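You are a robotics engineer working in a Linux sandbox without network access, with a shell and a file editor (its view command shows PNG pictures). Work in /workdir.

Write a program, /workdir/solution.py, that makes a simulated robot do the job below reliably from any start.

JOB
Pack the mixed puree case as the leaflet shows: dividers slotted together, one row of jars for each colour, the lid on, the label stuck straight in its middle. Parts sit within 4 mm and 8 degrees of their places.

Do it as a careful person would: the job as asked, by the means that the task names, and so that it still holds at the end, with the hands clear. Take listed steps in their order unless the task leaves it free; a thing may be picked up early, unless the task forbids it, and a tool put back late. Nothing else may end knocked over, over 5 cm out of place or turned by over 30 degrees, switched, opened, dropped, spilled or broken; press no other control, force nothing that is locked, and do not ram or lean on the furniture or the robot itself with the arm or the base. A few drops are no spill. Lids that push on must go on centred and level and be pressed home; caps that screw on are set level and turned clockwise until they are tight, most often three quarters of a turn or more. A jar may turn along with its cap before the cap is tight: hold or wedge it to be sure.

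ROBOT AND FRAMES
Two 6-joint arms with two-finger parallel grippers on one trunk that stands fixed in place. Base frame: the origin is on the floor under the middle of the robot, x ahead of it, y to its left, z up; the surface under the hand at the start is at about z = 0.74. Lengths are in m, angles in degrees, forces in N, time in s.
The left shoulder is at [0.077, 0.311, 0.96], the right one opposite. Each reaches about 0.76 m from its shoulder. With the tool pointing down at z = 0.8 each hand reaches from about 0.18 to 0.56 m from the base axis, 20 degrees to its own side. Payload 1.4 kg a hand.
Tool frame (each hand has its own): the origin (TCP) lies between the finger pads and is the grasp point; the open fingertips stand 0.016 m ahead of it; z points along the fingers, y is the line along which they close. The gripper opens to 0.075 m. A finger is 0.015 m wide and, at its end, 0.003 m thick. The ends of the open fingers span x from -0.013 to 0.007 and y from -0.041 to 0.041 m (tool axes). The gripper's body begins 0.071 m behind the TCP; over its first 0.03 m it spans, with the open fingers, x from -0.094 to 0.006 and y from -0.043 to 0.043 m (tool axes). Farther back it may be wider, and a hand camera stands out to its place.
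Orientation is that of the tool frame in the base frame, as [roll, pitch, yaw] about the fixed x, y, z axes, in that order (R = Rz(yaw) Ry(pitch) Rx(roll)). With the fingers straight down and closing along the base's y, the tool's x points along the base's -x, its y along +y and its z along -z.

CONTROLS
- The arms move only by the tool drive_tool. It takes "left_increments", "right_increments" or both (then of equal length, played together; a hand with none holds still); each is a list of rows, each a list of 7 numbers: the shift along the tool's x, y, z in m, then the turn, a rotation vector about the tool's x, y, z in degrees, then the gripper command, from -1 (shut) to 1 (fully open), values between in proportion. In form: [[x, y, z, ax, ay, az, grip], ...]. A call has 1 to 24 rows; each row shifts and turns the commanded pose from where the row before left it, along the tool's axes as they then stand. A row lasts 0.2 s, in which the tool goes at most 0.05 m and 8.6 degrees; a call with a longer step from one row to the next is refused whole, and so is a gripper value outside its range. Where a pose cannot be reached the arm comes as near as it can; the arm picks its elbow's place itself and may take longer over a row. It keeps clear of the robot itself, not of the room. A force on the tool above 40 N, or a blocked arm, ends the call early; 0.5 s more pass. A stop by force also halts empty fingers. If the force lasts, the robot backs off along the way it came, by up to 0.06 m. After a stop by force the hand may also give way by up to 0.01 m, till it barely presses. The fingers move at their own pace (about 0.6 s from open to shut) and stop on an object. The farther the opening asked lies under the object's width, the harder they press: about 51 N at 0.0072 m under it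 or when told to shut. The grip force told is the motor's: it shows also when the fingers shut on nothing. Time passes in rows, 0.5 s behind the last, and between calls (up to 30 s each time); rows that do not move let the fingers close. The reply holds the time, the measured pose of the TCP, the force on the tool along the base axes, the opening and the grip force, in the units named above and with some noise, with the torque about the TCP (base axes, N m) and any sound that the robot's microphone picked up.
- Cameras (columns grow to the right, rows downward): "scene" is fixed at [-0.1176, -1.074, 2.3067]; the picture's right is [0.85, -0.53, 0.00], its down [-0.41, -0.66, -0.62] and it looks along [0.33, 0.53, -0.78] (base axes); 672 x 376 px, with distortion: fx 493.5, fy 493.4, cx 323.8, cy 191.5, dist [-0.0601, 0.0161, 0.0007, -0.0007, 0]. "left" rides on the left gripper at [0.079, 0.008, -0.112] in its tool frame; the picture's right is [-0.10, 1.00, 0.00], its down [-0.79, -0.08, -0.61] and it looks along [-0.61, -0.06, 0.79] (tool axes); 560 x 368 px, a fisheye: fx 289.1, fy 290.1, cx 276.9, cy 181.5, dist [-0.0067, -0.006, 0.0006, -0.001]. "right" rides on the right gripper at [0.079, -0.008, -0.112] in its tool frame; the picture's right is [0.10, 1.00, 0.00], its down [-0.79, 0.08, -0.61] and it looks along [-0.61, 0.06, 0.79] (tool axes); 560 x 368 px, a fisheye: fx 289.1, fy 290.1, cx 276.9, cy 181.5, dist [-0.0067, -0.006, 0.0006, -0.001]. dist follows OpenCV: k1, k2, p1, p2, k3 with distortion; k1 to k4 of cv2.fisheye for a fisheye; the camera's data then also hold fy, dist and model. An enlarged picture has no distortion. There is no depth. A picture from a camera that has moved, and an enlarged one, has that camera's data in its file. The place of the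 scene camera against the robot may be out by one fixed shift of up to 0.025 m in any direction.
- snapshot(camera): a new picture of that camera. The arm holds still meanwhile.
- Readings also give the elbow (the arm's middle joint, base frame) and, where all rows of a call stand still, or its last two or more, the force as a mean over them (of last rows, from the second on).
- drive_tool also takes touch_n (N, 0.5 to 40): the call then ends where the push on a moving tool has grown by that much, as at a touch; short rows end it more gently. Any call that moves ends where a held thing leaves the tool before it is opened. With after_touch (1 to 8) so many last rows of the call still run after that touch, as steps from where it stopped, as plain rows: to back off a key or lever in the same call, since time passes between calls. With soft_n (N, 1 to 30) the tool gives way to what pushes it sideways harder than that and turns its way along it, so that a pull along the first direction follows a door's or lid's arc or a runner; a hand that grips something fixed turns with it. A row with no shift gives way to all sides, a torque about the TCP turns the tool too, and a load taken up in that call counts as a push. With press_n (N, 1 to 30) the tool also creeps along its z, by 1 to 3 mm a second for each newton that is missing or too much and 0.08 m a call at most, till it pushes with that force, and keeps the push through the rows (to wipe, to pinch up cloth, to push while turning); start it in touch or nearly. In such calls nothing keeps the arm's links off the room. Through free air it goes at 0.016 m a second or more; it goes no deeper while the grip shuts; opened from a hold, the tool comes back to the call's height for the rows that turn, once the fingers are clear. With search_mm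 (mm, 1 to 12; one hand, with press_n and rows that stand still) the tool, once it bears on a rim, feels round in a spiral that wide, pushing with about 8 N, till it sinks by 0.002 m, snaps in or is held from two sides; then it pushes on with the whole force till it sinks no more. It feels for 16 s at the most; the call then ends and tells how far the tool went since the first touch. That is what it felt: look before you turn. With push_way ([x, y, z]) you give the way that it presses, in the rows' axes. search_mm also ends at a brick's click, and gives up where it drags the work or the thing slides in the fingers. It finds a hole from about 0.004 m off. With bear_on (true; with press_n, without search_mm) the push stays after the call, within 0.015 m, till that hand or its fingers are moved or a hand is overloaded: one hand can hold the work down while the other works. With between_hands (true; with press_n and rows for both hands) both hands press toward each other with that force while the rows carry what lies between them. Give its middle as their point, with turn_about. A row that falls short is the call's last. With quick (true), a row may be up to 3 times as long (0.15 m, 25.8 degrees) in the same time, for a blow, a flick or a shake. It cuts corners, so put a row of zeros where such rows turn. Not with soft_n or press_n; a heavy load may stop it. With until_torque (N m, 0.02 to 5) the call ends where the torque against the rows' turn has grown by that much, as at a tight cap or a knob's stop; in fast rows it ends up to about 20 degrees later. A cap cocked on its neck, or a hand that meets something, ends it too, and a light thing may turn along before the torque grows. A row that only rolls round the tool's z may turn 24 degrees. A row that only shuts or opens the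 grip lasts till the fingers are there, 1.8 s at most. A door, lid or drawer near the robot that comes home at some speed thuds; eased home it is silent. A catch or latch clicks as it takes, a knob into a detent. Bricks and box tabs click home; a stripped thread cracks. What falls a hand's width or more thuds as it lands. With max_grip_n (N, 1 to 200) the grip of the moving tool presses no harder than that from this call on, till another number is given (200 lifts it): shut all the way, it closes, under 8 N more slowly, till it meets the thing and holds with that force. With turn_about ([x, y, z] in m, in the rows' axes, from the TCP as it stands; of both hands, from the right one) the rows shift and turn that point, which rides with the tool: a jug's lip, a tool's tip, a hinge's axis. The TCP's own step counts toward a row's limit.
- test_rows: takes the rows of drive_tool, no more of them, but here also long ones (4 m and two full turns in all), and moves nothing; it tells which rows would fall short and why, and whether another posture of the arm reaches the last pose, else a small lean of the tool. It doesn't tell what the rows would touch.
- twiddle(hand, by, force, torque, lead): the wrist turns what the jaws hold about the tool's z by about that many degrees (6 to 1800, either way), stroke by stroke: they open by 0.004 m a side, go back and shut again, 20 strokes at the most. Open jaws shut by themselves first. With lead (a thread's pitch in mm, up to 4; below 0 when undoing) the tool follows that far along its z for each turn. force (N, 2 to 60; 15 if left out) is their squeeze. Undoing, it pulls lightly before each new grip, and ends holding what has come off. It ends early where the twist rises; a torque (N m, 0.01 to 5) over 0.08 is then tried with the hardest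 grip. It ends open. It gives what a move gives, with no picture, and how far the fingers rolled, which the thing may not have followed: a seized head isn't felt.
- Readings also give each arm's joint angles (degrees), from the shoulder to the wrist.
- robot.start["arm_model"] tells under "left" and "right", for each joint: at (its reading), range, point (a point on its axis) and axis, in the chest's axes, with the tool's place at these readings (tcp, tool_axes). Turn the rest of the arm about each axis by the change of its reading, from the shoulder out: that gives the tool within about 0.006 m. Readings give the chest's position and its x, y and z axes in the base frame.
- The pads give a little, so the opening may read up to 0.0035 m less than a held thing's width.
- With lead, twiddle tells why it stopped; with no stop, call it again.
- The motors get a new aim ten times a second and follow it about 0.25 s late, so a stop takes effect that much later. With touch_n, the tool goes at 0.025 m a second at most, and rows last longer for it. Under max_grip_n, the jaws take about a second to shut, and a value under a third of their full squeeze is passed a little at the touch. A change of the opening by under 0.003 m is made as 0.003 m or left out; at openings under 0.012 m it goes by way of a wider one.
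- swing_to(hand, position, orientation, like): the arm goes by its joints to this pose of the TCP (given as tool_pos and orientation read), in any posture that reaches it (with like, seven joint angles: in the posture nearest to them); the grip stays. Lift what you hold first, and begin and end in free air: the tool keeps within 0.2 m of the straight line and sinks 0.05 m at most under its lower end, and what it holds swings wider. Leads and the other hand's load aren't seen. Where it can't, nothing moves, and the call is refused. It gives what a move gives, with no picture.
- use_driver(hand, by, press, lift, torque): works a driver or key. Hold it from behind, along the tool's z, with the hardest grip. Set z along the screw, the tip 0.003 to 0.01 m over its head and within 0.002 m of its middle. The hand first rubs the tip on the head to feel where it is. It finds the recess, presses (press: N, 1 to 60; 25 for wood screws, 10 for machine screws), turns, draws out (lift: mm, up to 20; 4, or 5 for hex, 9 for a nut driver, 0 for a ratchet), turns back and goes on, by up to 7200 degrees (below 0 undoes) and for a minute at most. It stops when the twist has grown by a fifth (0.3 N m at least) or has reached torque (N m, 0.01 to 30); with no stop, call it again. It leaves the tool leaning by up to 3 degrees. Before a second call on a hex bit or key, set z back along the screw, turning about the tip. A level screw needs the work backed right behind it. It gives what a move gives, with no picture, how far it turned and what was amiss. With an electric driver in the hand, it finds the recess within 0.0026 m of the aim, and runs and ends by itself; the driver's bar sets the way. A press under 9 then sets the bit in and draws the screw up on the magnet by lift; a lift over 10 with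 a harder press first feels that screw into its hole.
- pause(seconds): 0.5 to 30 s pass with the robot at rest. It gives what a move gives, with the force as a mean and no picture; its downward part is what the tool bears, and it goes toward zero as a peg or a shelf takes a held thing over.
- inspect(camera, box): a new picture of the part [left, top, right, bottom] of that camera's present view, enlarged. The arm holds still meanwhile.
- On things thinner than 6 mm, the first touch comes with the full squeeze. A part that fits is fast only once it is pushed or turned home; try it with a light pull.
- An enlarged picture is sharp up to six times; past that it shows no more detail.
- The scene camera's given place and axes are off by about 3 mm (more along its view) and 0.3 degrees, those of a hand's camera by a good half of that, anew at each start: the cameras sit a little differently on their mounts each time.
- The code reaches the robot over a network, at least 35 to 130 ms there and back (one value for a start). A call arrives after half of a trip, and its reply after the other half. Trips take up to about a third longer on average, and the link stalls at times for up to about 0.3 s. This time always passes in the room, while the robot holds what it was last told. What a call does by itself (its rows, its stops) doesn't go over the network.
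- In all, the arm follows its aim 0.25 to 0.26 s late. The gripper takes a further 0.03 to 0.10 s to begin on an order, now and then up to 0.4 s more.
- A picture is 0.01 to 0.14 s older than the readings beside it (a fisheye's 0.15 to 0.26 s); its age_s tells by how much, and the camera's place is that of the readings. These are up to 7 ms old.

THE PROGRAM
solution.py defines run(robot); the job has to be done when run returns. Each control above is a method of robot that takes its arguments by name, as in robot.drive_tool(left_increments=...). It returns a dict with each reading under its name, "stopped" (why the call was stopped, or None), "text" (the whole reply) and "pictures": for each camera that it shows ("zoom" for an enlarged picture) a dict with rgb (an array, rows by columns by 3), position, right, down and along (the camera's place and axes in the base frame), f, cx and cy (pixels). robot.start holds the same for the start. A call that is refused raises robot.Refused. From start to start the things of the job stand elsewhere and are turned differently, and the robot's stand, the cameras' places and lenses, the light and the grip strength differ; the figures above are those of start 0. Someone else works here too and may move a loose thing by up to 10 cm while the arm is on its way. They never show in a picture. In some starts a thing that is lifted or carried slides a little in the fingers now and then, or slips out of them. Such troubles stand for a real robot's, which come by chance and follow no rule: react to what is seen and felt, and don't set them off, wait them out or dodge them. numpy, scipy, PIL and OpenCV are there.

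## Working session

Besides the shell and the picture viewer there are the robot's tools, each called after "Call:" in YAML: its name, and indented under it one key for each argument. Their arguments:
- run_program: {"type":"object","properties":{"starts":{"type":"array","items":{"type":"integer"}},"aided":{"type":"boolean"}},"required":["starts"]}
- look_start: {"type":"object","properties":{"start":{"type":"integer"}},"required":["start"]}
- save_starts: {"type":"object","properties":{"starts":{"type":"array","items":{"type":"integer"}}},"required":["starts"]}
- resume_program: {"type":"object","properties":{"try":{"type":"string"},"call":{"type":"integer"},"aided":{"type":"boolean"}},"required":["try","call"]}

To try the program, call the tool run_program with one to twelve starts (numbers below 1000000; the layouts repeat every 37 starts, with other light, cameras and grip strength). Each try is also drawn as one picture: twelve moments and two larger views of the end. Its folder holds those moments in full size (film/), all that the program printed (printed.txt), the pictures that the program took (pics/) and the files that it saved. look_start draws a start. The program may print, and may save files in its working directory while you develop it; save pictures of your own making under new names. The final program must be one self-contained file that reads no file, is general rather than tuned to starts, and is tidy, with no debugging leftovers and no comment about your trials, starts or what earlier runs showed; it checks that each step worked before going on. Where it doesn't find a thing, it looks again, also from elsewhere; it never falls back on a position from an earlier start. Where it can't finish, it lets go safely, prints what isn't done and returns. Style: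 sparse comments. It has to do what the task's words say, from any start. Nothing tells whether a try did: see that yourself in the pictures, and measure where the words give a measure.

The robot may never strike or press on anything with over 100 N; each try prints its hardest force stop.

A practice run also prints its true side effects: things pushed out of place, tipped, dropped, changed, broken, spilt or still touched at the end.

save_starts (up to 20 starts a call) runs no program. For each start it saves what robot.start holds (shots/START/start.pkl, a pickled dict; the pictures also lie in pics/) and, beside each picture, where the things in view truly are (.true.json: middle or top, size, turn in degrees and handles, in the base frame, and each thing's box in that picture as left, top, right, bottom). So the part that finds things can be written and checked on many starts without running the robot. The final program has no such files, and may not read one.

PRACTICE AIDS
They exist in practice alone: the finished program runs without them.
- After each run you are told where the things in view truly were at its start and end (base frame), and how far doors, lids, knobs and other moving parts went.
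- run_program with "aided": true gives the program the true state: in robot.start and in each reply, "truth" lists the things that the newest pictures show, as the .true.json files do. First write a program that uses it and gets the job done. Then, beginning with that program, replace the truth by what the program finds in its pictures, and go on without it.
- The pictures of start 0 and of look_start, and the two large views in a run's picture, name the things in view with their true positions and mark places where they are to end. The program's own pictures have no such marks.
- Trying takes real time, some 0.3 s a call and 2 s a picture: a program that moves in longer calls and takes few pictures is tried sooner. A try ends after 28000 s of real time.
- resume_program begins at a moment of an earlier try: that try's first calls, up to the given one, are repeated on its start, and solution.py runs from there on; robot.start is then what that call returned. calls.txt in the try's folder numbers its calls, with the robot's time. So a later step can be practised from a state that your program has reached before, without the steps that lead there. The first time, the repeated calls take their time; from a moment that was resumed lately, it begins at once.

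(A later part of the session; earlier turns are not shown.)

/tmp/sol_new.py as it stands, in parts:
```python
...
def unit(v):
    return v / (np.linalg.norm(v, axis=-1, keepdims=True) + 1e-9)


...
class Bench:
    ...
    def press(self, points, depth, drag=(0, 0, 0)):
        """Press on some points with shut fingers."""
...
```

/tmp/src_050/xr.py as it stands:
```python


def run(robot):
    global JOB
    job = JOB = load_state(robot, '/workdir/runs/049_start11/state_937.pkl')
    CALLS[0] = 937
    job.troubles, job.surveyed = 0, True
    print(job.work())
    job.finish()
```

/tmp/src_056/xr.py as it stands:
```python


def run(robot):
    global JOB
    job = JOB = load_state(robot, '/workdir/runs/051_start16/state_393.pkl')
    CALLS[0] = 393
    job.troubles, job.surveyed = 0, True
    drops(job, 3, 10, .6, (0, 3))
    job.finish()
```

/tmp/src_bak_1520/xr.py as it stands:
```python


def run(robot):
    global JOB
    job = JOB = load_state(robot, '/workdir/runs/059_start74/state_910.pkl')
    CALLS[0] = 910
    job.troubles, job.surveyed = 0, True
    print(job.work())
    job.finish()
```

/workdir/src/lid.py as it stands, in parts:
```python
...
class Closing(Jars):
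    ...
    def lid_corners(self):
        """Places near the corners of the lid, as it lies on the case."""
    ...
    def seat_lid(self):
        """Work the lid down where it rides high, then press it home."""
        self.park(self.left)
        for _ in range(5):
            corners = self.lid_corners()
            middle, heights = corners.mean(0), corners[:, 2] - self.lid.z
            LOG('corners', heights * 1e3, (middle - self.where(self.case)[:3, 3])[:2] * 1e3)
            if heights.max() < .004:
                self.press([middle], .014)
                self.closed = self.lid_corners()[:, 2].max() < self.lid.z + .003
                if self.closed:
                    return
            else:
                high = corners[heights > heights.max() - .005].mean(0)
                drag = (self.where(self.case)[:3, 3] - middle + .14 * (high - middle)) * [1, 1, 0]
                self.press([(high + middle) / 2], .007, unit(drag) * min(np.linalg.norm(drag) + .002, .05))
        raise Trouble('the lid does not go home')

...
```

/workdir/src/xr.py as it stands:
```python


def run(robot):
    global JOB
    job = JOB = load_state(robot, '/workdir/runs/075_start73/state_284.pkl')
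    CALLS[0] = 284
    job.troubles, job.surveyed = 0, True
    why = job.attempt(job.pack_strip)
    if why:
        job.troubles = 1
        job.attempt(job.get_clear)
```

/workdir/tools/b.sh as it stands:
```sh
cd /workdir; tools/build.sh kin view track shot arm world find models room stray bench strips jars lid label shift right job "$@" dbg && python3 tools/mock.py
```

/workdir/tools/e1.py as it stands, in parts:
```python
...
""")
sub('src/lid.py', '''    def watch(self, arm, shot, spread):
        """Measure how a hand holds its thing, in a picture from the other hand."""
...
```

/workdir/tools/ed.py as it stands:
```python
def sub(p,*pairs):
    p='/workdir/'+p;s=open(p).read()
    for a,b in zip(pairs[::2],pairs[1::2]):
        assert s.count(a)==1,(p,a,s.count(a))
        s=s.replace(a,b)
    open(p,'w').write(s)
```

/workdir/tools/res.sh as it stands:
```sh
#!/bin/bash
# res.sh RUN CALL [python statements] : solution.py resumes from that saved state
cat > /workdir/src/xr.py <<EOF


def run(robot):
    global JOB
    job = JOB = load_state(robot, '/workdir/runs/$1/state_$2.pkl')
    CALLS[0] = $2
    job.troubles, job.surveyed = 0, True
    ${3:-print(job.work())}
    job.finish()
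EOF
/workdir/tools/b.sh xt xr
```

```bash
cd /workdir/tools; grep " note \(slide\|trouble\|strain\|lid plan\)" ../runs/079_start127/log.txt ../runs/075_start70/log.txt ../runs/066_start115/log.txt | cut -c1-230; grep -A8 "state 2" ../runs/079_start127/log.txt | head -12 | cut -c1-200
```

```text
../runs/079_start127/log.txt:#103/609 note trouble the green jar 4 slipped out
../runs/079_start127/log.txt:#149/883 note strain 1.572
../runs/079_start127/log.txt:#149/883 note lid plan (0.5259 -0.4503 0.7696|[ 0.   0.  20.8]) [-15. -90.  36.  12.]
../runs/079_start127/log.txt:#152/906 note trouble the case is not seen under the lid
../runs/075_start70/log.txt:#25/63 note slide right (0.3976 -0.1354 0.7400|[ 0.   0.  96.5]) (0.2979 -0.1060 0.7400|[ 0.   0.  72.4]) (0.0546 0.0860 0.0779|[180.   5. 180.])
../runs/075_start70/log.txt:#77/425 note trouble the purple jar 2 is not where it was
../runs/075_start70/log.txt:#153/901 note strain 1.681
../runs/075_start70/log.txt:#153/901 note lid plan (0.5045 -0.3159 0.7695|[  0.    0.  -95.6]) [ 15. -90.  24.  18.]
../runs/066_start115/log.txt:#20/48 note trouble the green jar 1 is not where it was
../runs/066_start115/log.txt:#35/86 note slide right (0.4122 -0.0541 0.7400|[ 0.   0.  96.3]) (0.4120 -0.0536 0.7400|[ 0.   0.  72.4]) (-0.0924 0.0860 0.0779|[180.   5. 180.])
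../runs/066_start115/log.txt:#81/412 note trouble the purple jar 1 slipped out
../runs/066_start115/log.txt:#168/1023 note strain 1.947
../runs/066_start115/log.txt:#168/1023 note lid plan (0.5691 -0.4491 0.7699|[ 0.   0.  14.2]) [ 15. -90.  12.  12.]
#147/877 state 2
#148/881 check right lid n180/182 odd1.2
#149/883 check right lid n167/173 odd0.5
#149/883 note strain 1.572
#149/883 note lid plan (0.5259 -0.4503 0.7696|[ 0.   0.  20.8]) [-15. -90.  36.  12.]
#150/887 check right lid n112/122 odd1.8
#150/897 pinched 0.0395 0.04696
#150/901 outlook 0.713 0.5519
#151/903 check left case n94/94 odd0.8
--
#152/906 state 2
#153/911 check left case n115/115 odd0.6
```

```bash
cd /workdir/tools; ./res.sh 079_start128 934 "job.troubles = 4; print(job.attempt(job.take_stock)); job.troubles = 0; print(job.work())"
```

```text
ok
```

Call:
resume_program:
  try: "079_start128"
  call: 934

```text
start 128: the program ran to its end; ended at 2293 s after 418 calls; force stops 0; side effects: none; picture: runs/080_start128/film.png
truly, at the start (base frame, m): puree case middle [0.452, -0.128, 0.777], turned -92.0 degrees; long divider strip middle [0.349, -0.405, 0.772], turned -90.0 degrees; long divider strip middle [0.379, -0.405, 0.772], turned -90.0 degrees; short divider strip middle [0.409, -0.405, 0.773], turned -90.0 degrees; short divider strip middle [0.439, -0.405, 0.773], turned -90.0 degrees; short divider strip middle [0.469, -0.405, 0.773], turned -90.0 degrees; puree jar middle [0.373, 0.402, 0.774], turned -24.0 degrees; puree jar middle [0.593, 0.196, 0.774], turned 162.0 degrees; puree jar middle [0.493, 0.168, 0.774], turned 66.0 degrees; puree jar middle [0.655, -0.227, 0.774], turned 132.0 degrees; puree jar middle [0.454, 0.425, 0.774], turned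 -77.0 degrees; puree jar middle [0.66, -0.008, 0.774], turned 6.0 degrees; puree jar middle [0.65, 0.111, 0.774], turned -72.0 degrees; puree jar middle [0.338, 0.047, 0.774], turned 143.0 degrees; puree jar middle [0.495, 0.282, 0.774], turned 68.0 degrees; puree jar middle [0.362, 0.171, 0.774], turned -59.0 degrees
truly, at the end (base frame, m): puree case middle [0.317, -0.097, 0.777], turned -119.0 degrees; case lid middle [0.321, -0.094, 0.816], turned 61.0 degrees; case label middle [0.698, 0.255, 0.815], turned -112.0 degrees; strip holder middle [0.411, -0.405, 0.752], turned -90.0 degrees; nozzle cap middle [0.382, 0.615, 0.749], turned -95.0 degrees; nozzle cap middle [0.452, 0.575, 0.749], turned -55.0 degrees; nozzle cap middle [0.382, 0.7, 0.749], turned -115.0 degrees; nozzle cap middle [0.452, 0.66, 0.749], turned -75.0 degrees; lid rest middle [0.597, -0.457, 0.767], turned -93.0 degrees
None
the lid does not go home
```

```bash
cd /workdir/tools; cut -c1-200 ../runs/080_start128/log.txt | head -90
```

```text
#1/944 check left case n107/107 odd0.4
#2/946 check left case n112/112 odd0.6
#2/951 text ["right hand out of reach, approached as far as the arm can: row 1 (row 1: the arm can't take that pose from this posture; short by 0.0 m and 3.0 degrees)"]
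#3/962 check right lid n189/190 odd1.1
#3/963 state 2
#4/966 check right lid n187/187 odd0.5
#5/968 check right lid n157/160 odd1.3
#5/968 note strain 2.059
#5/968 note lid plan (0.5490 -0.3462 0.7690|[  0.    0.  -89.7]) [ 30. -90.  12.  12.]
#6/972 check right lid n99/112 odd1.7
#6/975 pinched 0.0304 0.03224
#6/979 outlook 0.72 0.72
#7/981 check left case n118/118 odd0.4
#8/985 watch lid n162/186 odd1.1
#8/985 check left case n57/57 odd0.2
#9/987 watch lid n148/148 odd0.9
#9/989 lid 2 [ 2.1 -0.8 -1.3] [ 1.  -0.4  0.4]
#9/990 lid 3 [-0.5 -0.4  0.6] [-1.8 -0.5 -0.1]
#9/991 lid 4 [ 0.9 -0.4 -2.5] [ 0.9 -0.1 -1.2]
#10/998 lid on n129/132 odd2.5
#10/998 corners [20.2 21.4  2.1  3.3] [4.6 6.2]
#10/1002 press [ 1.7  4.8 -0.3]
#11/1008 lid on n127/131 odd2.1
#11/1008 corners [20.3 21.3 -0.3  0.6] [4.2 6.6]
#11/1012 press [ 1.3  5.5 -0.6]
#12/1018 lid on n127/130 odd2.1
#12/1018 corners [20.4 20.9  0.4  0.9] [4.2 4.9]
#12/1022 press [ 1.9  3.5 -0.6]
#13/1028 lid on n128/131 odd2.1
#13/1028 corners [20.6 21.3  0.6  1.3] [3.6 4.6]
#13/1032 press [ 0.3  4.5 -0.6]
#14/1038 lid on n128/131 odd2.1
#14/1038 corners [20.2 21.  -0.2  0.5] [3.3 4.3]
#14/1042 press [ 1.2  2.3 -0.8]
#14/1045 note trouble the lid does not go home
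#14/1045 state 2
#15/1049 lid on n127/129 odd2.1
#15/1049 corners [20.8 20.9  0.8  0.9] [4.3 3.9]
#15/1053 press [ 1.4  2.1 -0.3]
#16/1059 lid on n128/131 odd2.1
#16/1059 corners [20.4 21.2  0.1  0.9] [3.8 3.9]
#16/1063 press [ 1.7  2.9 -0.5]
#17/1069 lid on n128/131 odd2.1
#17/1069 corners [20.5 21.2  0.5  1.2] [3.7 3.9]
#17/1073 press [ 0.8  2.5 -0.2]
#18/1079 lid on n127/131 odd2.1
#18/1079 corners [20.5 21.1  0.5  1.1] [3.8 4.2]
#18/1083 press [ 2.1  2.6 -0.3]
#19/1089 lid on n128/131 odd2.1
#19/1089 corners [21.1 21.4  0.7  1. ] [3.5 3.7]
#19/1093 press [ 2.1  1.9 -0. ]
#19/1096 note trouble the lid does not go home
#19/1096 state 2
#20/1100 lid on n130/132 odd2.1
#20/1100 corners [20.5 20.9  0.6  1. ] [4.6 3.9]
#20/1104 press [ 1.9  3.7 -0.8]
#21/1110 lid on n130/133 odd2.1
#21/1110 corners [20.5 21.1  0.4  0.9] [3.7 3.9]
#21/1114 press [ 1.7  2.7 -0.5]
#22/1120 lid on n127/131 odd2.1
#22/1120 corners [20.8 21.2  0.4  0.9] [3.8 3.5]
#22/1124 press [ 1.4  3.4 -0.2]
#23/1130 lid on n128/132 odd2.1
#23/1130 corners [20.6 21.1  0.6  1. ] [3.6 3.7]
#23/1134 press [ 1.2  3.8 -0.3]
#24/1140 lid on n127/130 odd2.1
#24/1140 corners [20.5 20.9  0.3  0.8] [3.7 3.5]
#24/1144 press [ 1.8  2.3 -0.4]
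#24/1147 note trouble the lid does not go home
#24/1147 state 2
#25/1151 lid on n127/129 odd2.1
#25/1151 corners [20.4 20.8  0.6  1.1] [4.4 4. ]
#25/1155 press [ 0.9  2.9 -0.6]
#26/1161 lid on n130/133 odd2.1
#26/1161 corners [20.7 21.3  0.4  1.1] [4.  3.7]
#26/1165 press [ 1.   3.5 -0.2]
#27/1171 lid on n128/132 odd2.1
#27/1171 corners [20.5 20.9  0.5  0.9] [4.3 3.5]
#27/1175 press [ 0.8  3.6 -0.4]
#28/1181 lid on n128/132 odd2.1
#28/1181 corners [20.7 21.   0.6  1. ] [4.1 4. ]
#28/1185 press [ 2.4  4.4 -0.6]
#29/1191 lid on n130/133 odd2.1
#29/1191 corners [20.9 21.5  0.4  1. ] [3.7 3.3]
#29/1195 press [ 0.9  3.4 -0.4]
#29/1198 note trouble the lid does not go home
#29/1198 state 2
#30/1202 lid on n131/133 odd2.1
#30/1202 corners [20.7 20.8  0.7  0.8] [4.8 3.5]
#30/1206 press [ 2.   4.8 -0.6]
```

View /workdir/runs/080_start128/film.png

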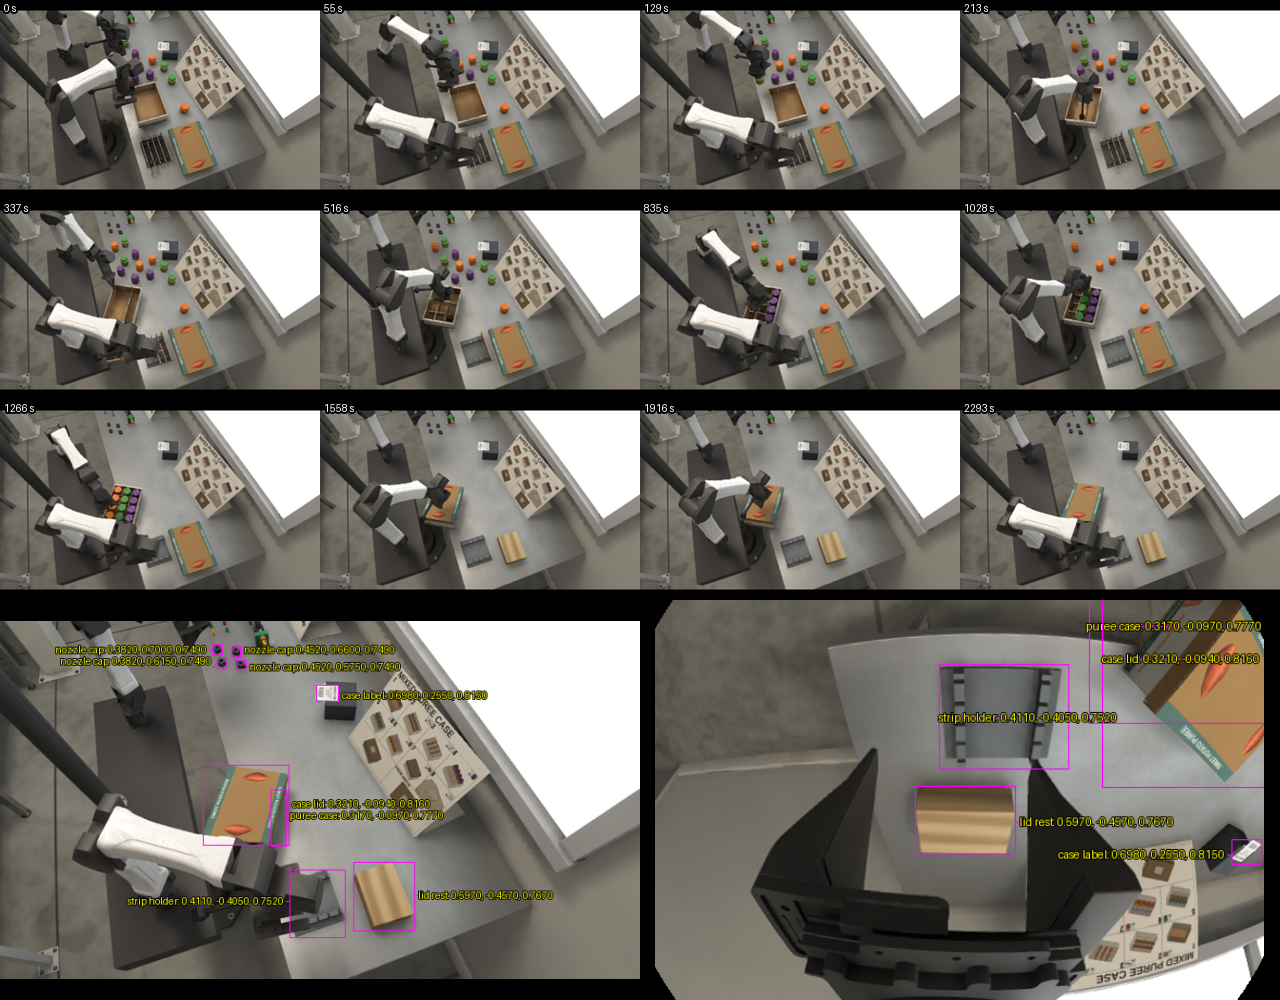

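```bash
cd /workdir/runs; for d in 06[1-8]_start* 07[359]_start*; do [ -f $d/log.txt ] || continue; n=$(grep -c " corners" $d/log.txt); if [ $n -gt 2 ]; then echo $d $n; grep -A1 " corners" $d/log.txt | grep "corners\|press" | head -8 | cut -c1-100; fi; done 2>/dev/null | head -120; grep -n "class Lid" -A32 ../src/models.py; grep -n "class Case" -A12 ../src/models.py
```

```text
063_start24 5
#131/868 corners [-0.1 20.4 -1.  19.5] [14.   2.1]
#131/872 press [ 3.7  1.1 -0.8]
#132/878 corners [ 0.2 20.   0.2 20. ] [10.7  1.7]
#132/882 press [ 4.6 -0.5 -1.1]
#133/888 corners [ 0.4 20.  -0.1 19.6] [9.2 2.7]
#133/892 press [ 2.   1.9 -1. ]
#134/898 corners [ 0.9 20.7  0.3 20.1] [8.3 2.6]
#134/902 press [12.1  5.6  2.7]
063_start25 5
#156/983 corners [20.7  1.1 20.8  1.3] [1.6 3.5]
#156/987 press [-5.   2.9 -1.9]
#157/993 corners [21.1  1.3 21.3  1.5] [1.2 3.2]
#157/997 press [-3.8  3.  -1.6]
#158/1003 corners [20.8  1.1 20.8  1.1] [0.8 2.7]
#158/1007 press [-1.9  2.1 -1.4]
#159/1013 corners [20.8  1.5 21.   1.6] [1.6 3.1]
#159/1017 press [-0.   9.9  0.9]
064_start87 3
#158/947 corners [-0.4 20.3 -1.  19.7] [15.3  3.2]
#158/951 press [12.   2.5 -1.5]
#159/957 corners [ 0.2 20.2 -0.3 19.7] [9.5 1.3]
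#159/961 press [13.4  1.1  1.3]
#160/967 corners [-0.8 -0.4 -1.5 -1. ] [ 0.4 -0.5]
#160/971 press [1.3 0.7 0.8]
066_start91 3
#185/1051 corners [ 1.6 20.9  1.8 21.1] [ 5.4 -0.9]
#185/1055 press [ 0.9 -1.7 -0.9]
#186/1061 corners [ 1.6 20.9  1.7 20.9] [ 4.1 -0.2]
#186/1065 press [16.5  1.7  6.2]
#187/1071 corners [-0.3  0.1 -0.4 -0. ] [-0.3 -0.4]
#187/1075 press [1.9 0.1 0.8]
068_start121 3
#146/872 corners [ 0.4 20.6 -0.7 19.5] [14.2  2.2]
#146/876 press [10.7  2.6 -1.4]
#147/882 corners [ 0.1 20.  -0.1 19.8] [8.2 1.6]
#147/886 press [13.7  1.4  3.3]
#148/892 corners [-0.5 -0.3 -1.3 -1.1] [1.  0.2]
#148/896 press [-0.6 -0.2  0.6]
068_start122 3
#144/897 corners [ 0.6 20.   0.4 19.8] [ 9.  -3.5]
#144/901 press [ 6.1 -5.9 -0.8]
#145/907 corners [ 1.5 20.5  1.6 20.6] [ 4.1 -1.1]
#145/911 press [15.8 -2.8 10.7]
#146/917 corners [-1.4 -1.3 -1.8 -1.7] [-0.9 -0.7]
#146/921 press [ 1.7 -0.1  0.3]
068_start98 3
#175/986 corners [-0.3 19.8 -1.1 19. ] [12.2  2.6]
#175/990 press [ 7.8 -1.  -1.8]
#176/996 corners [ 0.4 20.3  0.1 20. ] [9.9 4.7]
#176/1000 press [12.9  7.   2. ]
#177/1006 corners [-1.  -0.6 -1.2 -0.8] [0.1 1.7]
#177/1010 press [1.5 0.6 0.7]
073_start29 9
#90/429 corners [20.1 20.3  0.6  0.8] [-2.3  3.3]
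#90/433 press [-4.2  5.9 -1.4]
#91/439 corners [20.2 20.4  0.5  0.7] [-0.9  1.3]
#91/443 press [-3.4  6.  -1.6]
#92/449 corners [20.3 20.4  0.4  0.5] [ 0.8 -1.4]
#92/453 press [-0.8  4.1 -1.5]
#93/459 corners [20.7 20.7  0.7  0.7] [ 1.6 -0.9]
#93/463 press [-1.4  8.7 -1.7]
073_start30 3
#86/399 corners [21.5 21.5  0.9  0.8] [-3.2  4.2]
#86/403 press [-4.1  6.9 -0.9]
#87/409 corners [21.7 21.5  1.   0.8] [-1.2  0.5]
#87/413 press [-0.3 16.4 10.2]
#88/419 corners [ 0.2  0.2 -0.2 -0.2] [ 0.  -1.6]
#88/423 press [-0.3 -0.4  0.4]
073_start34 15
#172/648 corners [21.  -0.3 20.2 -1.1] [-1.5 19.6]
#172/652 press [-6.  17.1 -0.8]
#173/658 corners [20.3  0.1 19.9 -0.3] [1.4 9. ]
#173/662 press [-3.1  7.8 -0.4]
#174/668 corners [19.6 -0.1 19.5 -0.2] [3. 3.]
#174/672 press [-0.5  3.9 -0.6]
#175/678 corners [20.4  0.7 20.1  0.4] [3.4 0.9]
#175/682 press [-0.5  1.7 -0.2]
075_start124 3
#159/957 corners [ 0.6 20.5  0.7 20.5] [11.8  1.7]
#159/961 press [ 6.9  1.6 -1.3]
#160/967 corners [ 1.2 20.7  0.6 20.1] [ 7.9 -0.3]
#160/971 press [18.7  3.2  6.1]
#161/977 corners [-0.5 -0.2 -1.1 -0.8] [-0.6 -0.6]
#161/981 press [ 0.9  0.4 -0.1]
075_start65 3
#140/894 corners [-0.9 20.  -1.3 19.6] [19.7 -0.4]
#140/898 press [16.6 -3.1 -2. ]
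#141/904 corners [ 0.7 20.2  0.6 20.1] [7.9 0.5]
#141/908 press [20.3  0.6  7.9]
#142/914 corners [-0.8 -0.5 -0.8 -0.6] [ 1.1 -0.3]
#142/918 press [ 0.6 -0.9  0.5]
075_start67 4
#168/988 corners [21.5 21.   1.4  0.8] [-0.9  5. ]
#168/992 press [-0.8  5.8 -1.4]
#169/998 corners [21.6 21.   1.6  1. ] [-0.2  4. ]
#169/1002 press [-0.8  5.  -0.9]
#170/1008 corners [22.  21.3  1.7  0.9] [0.6 2.5]
#170/1012 press [ 1.3 19.4 11.5]
#171/1018 corners [-0.4 -0.6 -0.8 -1. ] [1.3 0.2]
#171/1022 press [ 1.8  1.2 -0.1]
075_start69 4
#132/846 corners [20.7  0.8 21.3  1.4] [-3.2  1.8]
#132/850 press [-3.8  4.4 -0.8]
#133/856 corners [20.2  0.9 20.7  1.4] [-1.9 -0.4]
#133/860 press [-3.5  0.1 -0.7]
#134/866 corners [20.6  1.  20.6  0.9] [-1.9 -1.2]
#134/870 press [-1.6 11.  11. ]
#135/876 corners [-0.5 -1.  -0.  -0.5] [-1.7 -4.9]
#135/880 press [0.2 0.7 0.1]
075_start72 3
#140/953 corners [ 1.  20.8  1.7 21.5] [1.5 5.7]
#140/957 press [-0.6  7.8 -0.7]
#141/963 corners [ 1.  20.2  1.6 20.8] [0.6 2.3]
#141/967 press [ 3.7 14.   9.1]
#142/973 corners [-0.7 -0.1 -0.5 -0. ] [-0.9 -1.9]
#142/978 press [2.7 0.1 1. ]
079_start131 3
#177/1035 corners [ 1.2 20.3  0.7 19.9] [ 8.8 -2.2]
#177/1039 press [ 7.5 -4.8 -2. ]
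195:class Lid(Thing):
196-    """The origin is the middle of the top face."""
197-    name, pattern, level, yaws = 'lid', LID_PATTERN, .7965, range(0, 180, 5)
198-    A, B, BAND, H, WALL = .125, .0927, .0705, .028, .003
199-    GROUND, z, lift, strong, weight, width = (.135, .103), .7965, .001, .1, .05, .028
200-    solids = [block(-A, A, -B, B, -H, 0)]
201-
202-    def edges(self, eye):
203-        a, b, c, h = self.A, self.B, self.BAND, self.H
204-        E = []
205-        for s in (1, -1):
206-            E += [edge([-a + .004, s * y, 0], [a - .004, s * y, 0], [0, side, 0], step=.007) for y, side in ((c, -s), (b, s))]
207-            E += [edge([s * a, t * (c + .003), 0], [s * a, t * (b - .003), 0], [s, 0, 0]) for t in (1, -1)]
208-            if s * eye[1] > b + .04:
209-                E.append(edge([-a + .004, s * b, -h], [a - .004, s * b, -h], [0, 0, 1], step=.01))
210-            if s * eye[0] > a + .04:
211-                E.append(edge([s * a, -b + .004, -h], [s * a, b - .004, -h], [0, 0, 1], step=.01))
212-            elif s * eye[0] < a - .01:
213-                E.append(edge([s * a, -c + .004, 0], [s * a, c - .004, 0], [-s, 0, 0]))
214-        return np.concatenate(E)
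215-
216-    def maps(self, shot):
217-        return [mix(shot, [1, -1, 0])]
218-
219-
220-class Label(Thing):
221-    """The origin is the label's middle; y points to the top of its text."""
222-    name, pattern, level, yaws = 'label', LABEL_PATTERN, .815, range(-138, -40, 6)
223-    A, B, GROUND = .038, .038, (.065, .1)
224-    z, lift, strong, noise, near, share = .815, .002, .4, 2., .28, .8
225-    solids, width = [block(-A, A, -B, B, -.001, 0)], 0
226-
227-    def __init__(self, part=-B):
24:class Case(Thing):
25-    name, pattern, level, yaws = 'case', CASE_PATTERN, .815, range(0, 180, 5)
26-    A, B, H, FLOOR, PITCH = .1125, .084, .075, .004, .057
27-    OUTER, likely, least, odd = (.1205, .088), .22, .68, 3.3
28-    solids = [block(-.1205, .1205, -.088, .088, 0, FLOOR), block(-.1205, .1205, B, .088, 0, H),
29-              block(-.1205, .1205, -.088, -B, 0, H), block(A, .1205, -.088, .088, 0, H), block(-.1205, -A, -.088, .088, 0, H)]
30-
31-    def edges(self, eye):
32-        a, b, h = self.A, self.B, self.H
33-        E = [edge([-a + .004, s * b, h], [a - .004, s * b, h], [0, s, 0]) for s in (1, -1)]
34-        E += [edge([s * a, y0, h], [s * a, y1, h], [s, 0, 0]) for s in (1, -1)
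35-              for y0, y1 in ((-b + .003, -.035), (-.021, .021), (.035, b - .003))]
36-        return np.concatenate(E)
```

```bash
cd /workdir/tools; cat > /tmp/e.py <<'E'
from ed import sub
sub('src/lid.py', """        for _ in range(5):
            corners = self.lid_corners()""", """        for k in range(5):
            corners = self.lid_corners()""",
"""                self.press([(high + middle) / 2], .007, unit(drag) * min(np.linalg.norm(drag) + .002, .05))
""", """                lead = .005 * (1 + k + self.troubles)
                self.press([(high + middle) / 2], .007, unit(drag) * min(np.linalg.norm(drag) + lead, .055))
""")
E
PYTHONPATH=. python /tmp/e.py; ./res.sh 080_start128 1045; tail -3 ../runs/080_start128/calls.txt
```

```text
ok
1350 2287.2 s drive_tool
1351 2288.6 s drive_tool
1352 2292.8 s drive_tool
```

Call:
resume_program:
  try: "080_start128"
  call: 1045

```text
start 128: the program ran to its end; ended at 1949 s after 177 calls; force stops 0; side effects: none; picture: runs/081_start128/film.png
truly, at the start (base frame, m): puree case middle [0.452, -0.128, 0.777], turned -92.0 degrees; long divider strip middle [0.349, -0.405, 0.772], turned -90.0 degrees; long divider strip middle [0.379, -0.405, 0.772], turned -90.0 degrees; short divider strip middle [0.409, -0.405, 0.773], turned -90.0 degrees; short divider strip middle [0.439, -0.405, 0.773], turned -90.0 degrees; short divider strip middle [0.469, -0.405, 0.773], turned -90.0 degrees; puree jar middle [0.373, 0.402, 0.774], turned -24.0 degrees; puree jar middle [0.593, 0.196, 0.774], turned 162.0 degrees; puree jar middle [0.493, 0.168, 0.774], turned 66.0 degrees; puree jar middle [0.655, -0.227, 0.774], turned 132.0 degrees; puree jar middle [0.454, 0.425, 0.774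], turned -77.0 degrees; puree jar middle [0.66, -0.008, 0.774], turned 6.0 degrees; puree jar middle [0.65, 0.111, 0.774], turned -72.0 degrees; puree jar middle [0.338, 0.047, 0.774], turned 143.0 degrees; puree jar middle [0.495, 0.282, 0.774], turned 68.0 degrees; puree jar middle [0.362, 0.171, 0.774], turned -59.0 degrees
truly, at the end (base frame, m): puree case middle [0.317, -0.095, 0.777], turned -120.0 degrees; case lid middle [0.319, -0.095, 0.804], turned 61.0 degrees; case label middle [0.32, -0.095, 0.818], turned -119.0 degrees; strip holder middle [0.411, -0.405, 0.752], turned -90.0 degrees; nozzle cap middle [0.382, 0.615, 0.749], turned -95.0 degrees; nozzle cap middle [0.452, 0.575, 0.749], turned -55.0 degrees; nozzle cap middle [0.382, 0.7, 0.749], turned -115.0 degrees; nozzle cap middle [0.452, 0.66, 0.749], turned -75.0 degrees; lid rest middle [0.597, -0.457, 0.767], turned -93.0 degrees
None
```

```bash
cd /workdir/tools; cut -c1-170 ../runs/081_start128/log.txt | grep "corners\|press\|note\|laid\|text" | head -60
```

```text
#1/1048 corners [20.6 21.2  0.7  1.3] [3.7 4.2]
#1/1052 press [ 2.5  5.5 -0.7]
#2/1058 corners [20.8 21.4  0.2  0.9] [3.2 3.2]
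#2/1062 press [ 2.3  7.9 -0.8]
#3/1068 corners [20.6 20.7  1.1  1.2] [3.4 3.1]
#3/1072 press [14.1 24.   7.4]
#4/1078 corners [-1.1 -0.6 -1.  -0.5] [0.9 0.4]
#4/1082 press [-0.5 -0.4  1.1]
#7/1094 note label plan (0.6922 0.2535 0.8152|[   0.     0.  -112.2]) -1 [ -0. -90.  36.]
#16/1148 note pin (0.3333 -0.1095 0.8349|[-180.    16.  -145.1])
#17/1166 laid (-0.0005 0.0010 0.0007|[0.5 0.7 0.8])
#17/1170 press [-0.3  0.5  0.3]
#17/1173 press [0.3 0.1 0.6]
#17/1176 press [ 1.1 -0.4  0.5]
#17/1179 press [0.  0.1 0.2]
#17/1182 press [0.4 0.1 0.6]
#17/1185 press [ 0.9 -0.2  0.8]
#17/1188 press [ 1.4 -0.4  0.6]
#17/1191 press [0.4 0.3 0.5]
#17/1194 press [ 0.6 -0.4  0.1]
#17/1197 press [1.9 0.5 0.3]
#17/1200 press [-0.5 -0.5  0.3]
#17/1203 press [-0.6 -0.4  0.2]
#17/1206 press [ 1.2 -0.2  0.7]
#17/1209 press [1.1 1.3 0.6]
#17/1212 press [1.4 0.2 0. ]
#17/1215 press [0.7 0.6 0.3]
#18/1221 laid (-0.0007 0.0010 0.0007|[0.4 0.7 0.9])
```

```bash
cd /workdir/tools; cat > /tmp/e.py <<'E'
from ed import sub
sub('src/lid.py', "lead = .005 * (1 + k + self.troubles)", "lead = .007 * (1 + k + self.troubles)", "+ lead, .055))", "+ lead, .06))")
E
PYTHONPATH=. python /tmp/e.py; ./b.sh x3
```

```text
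ok
```

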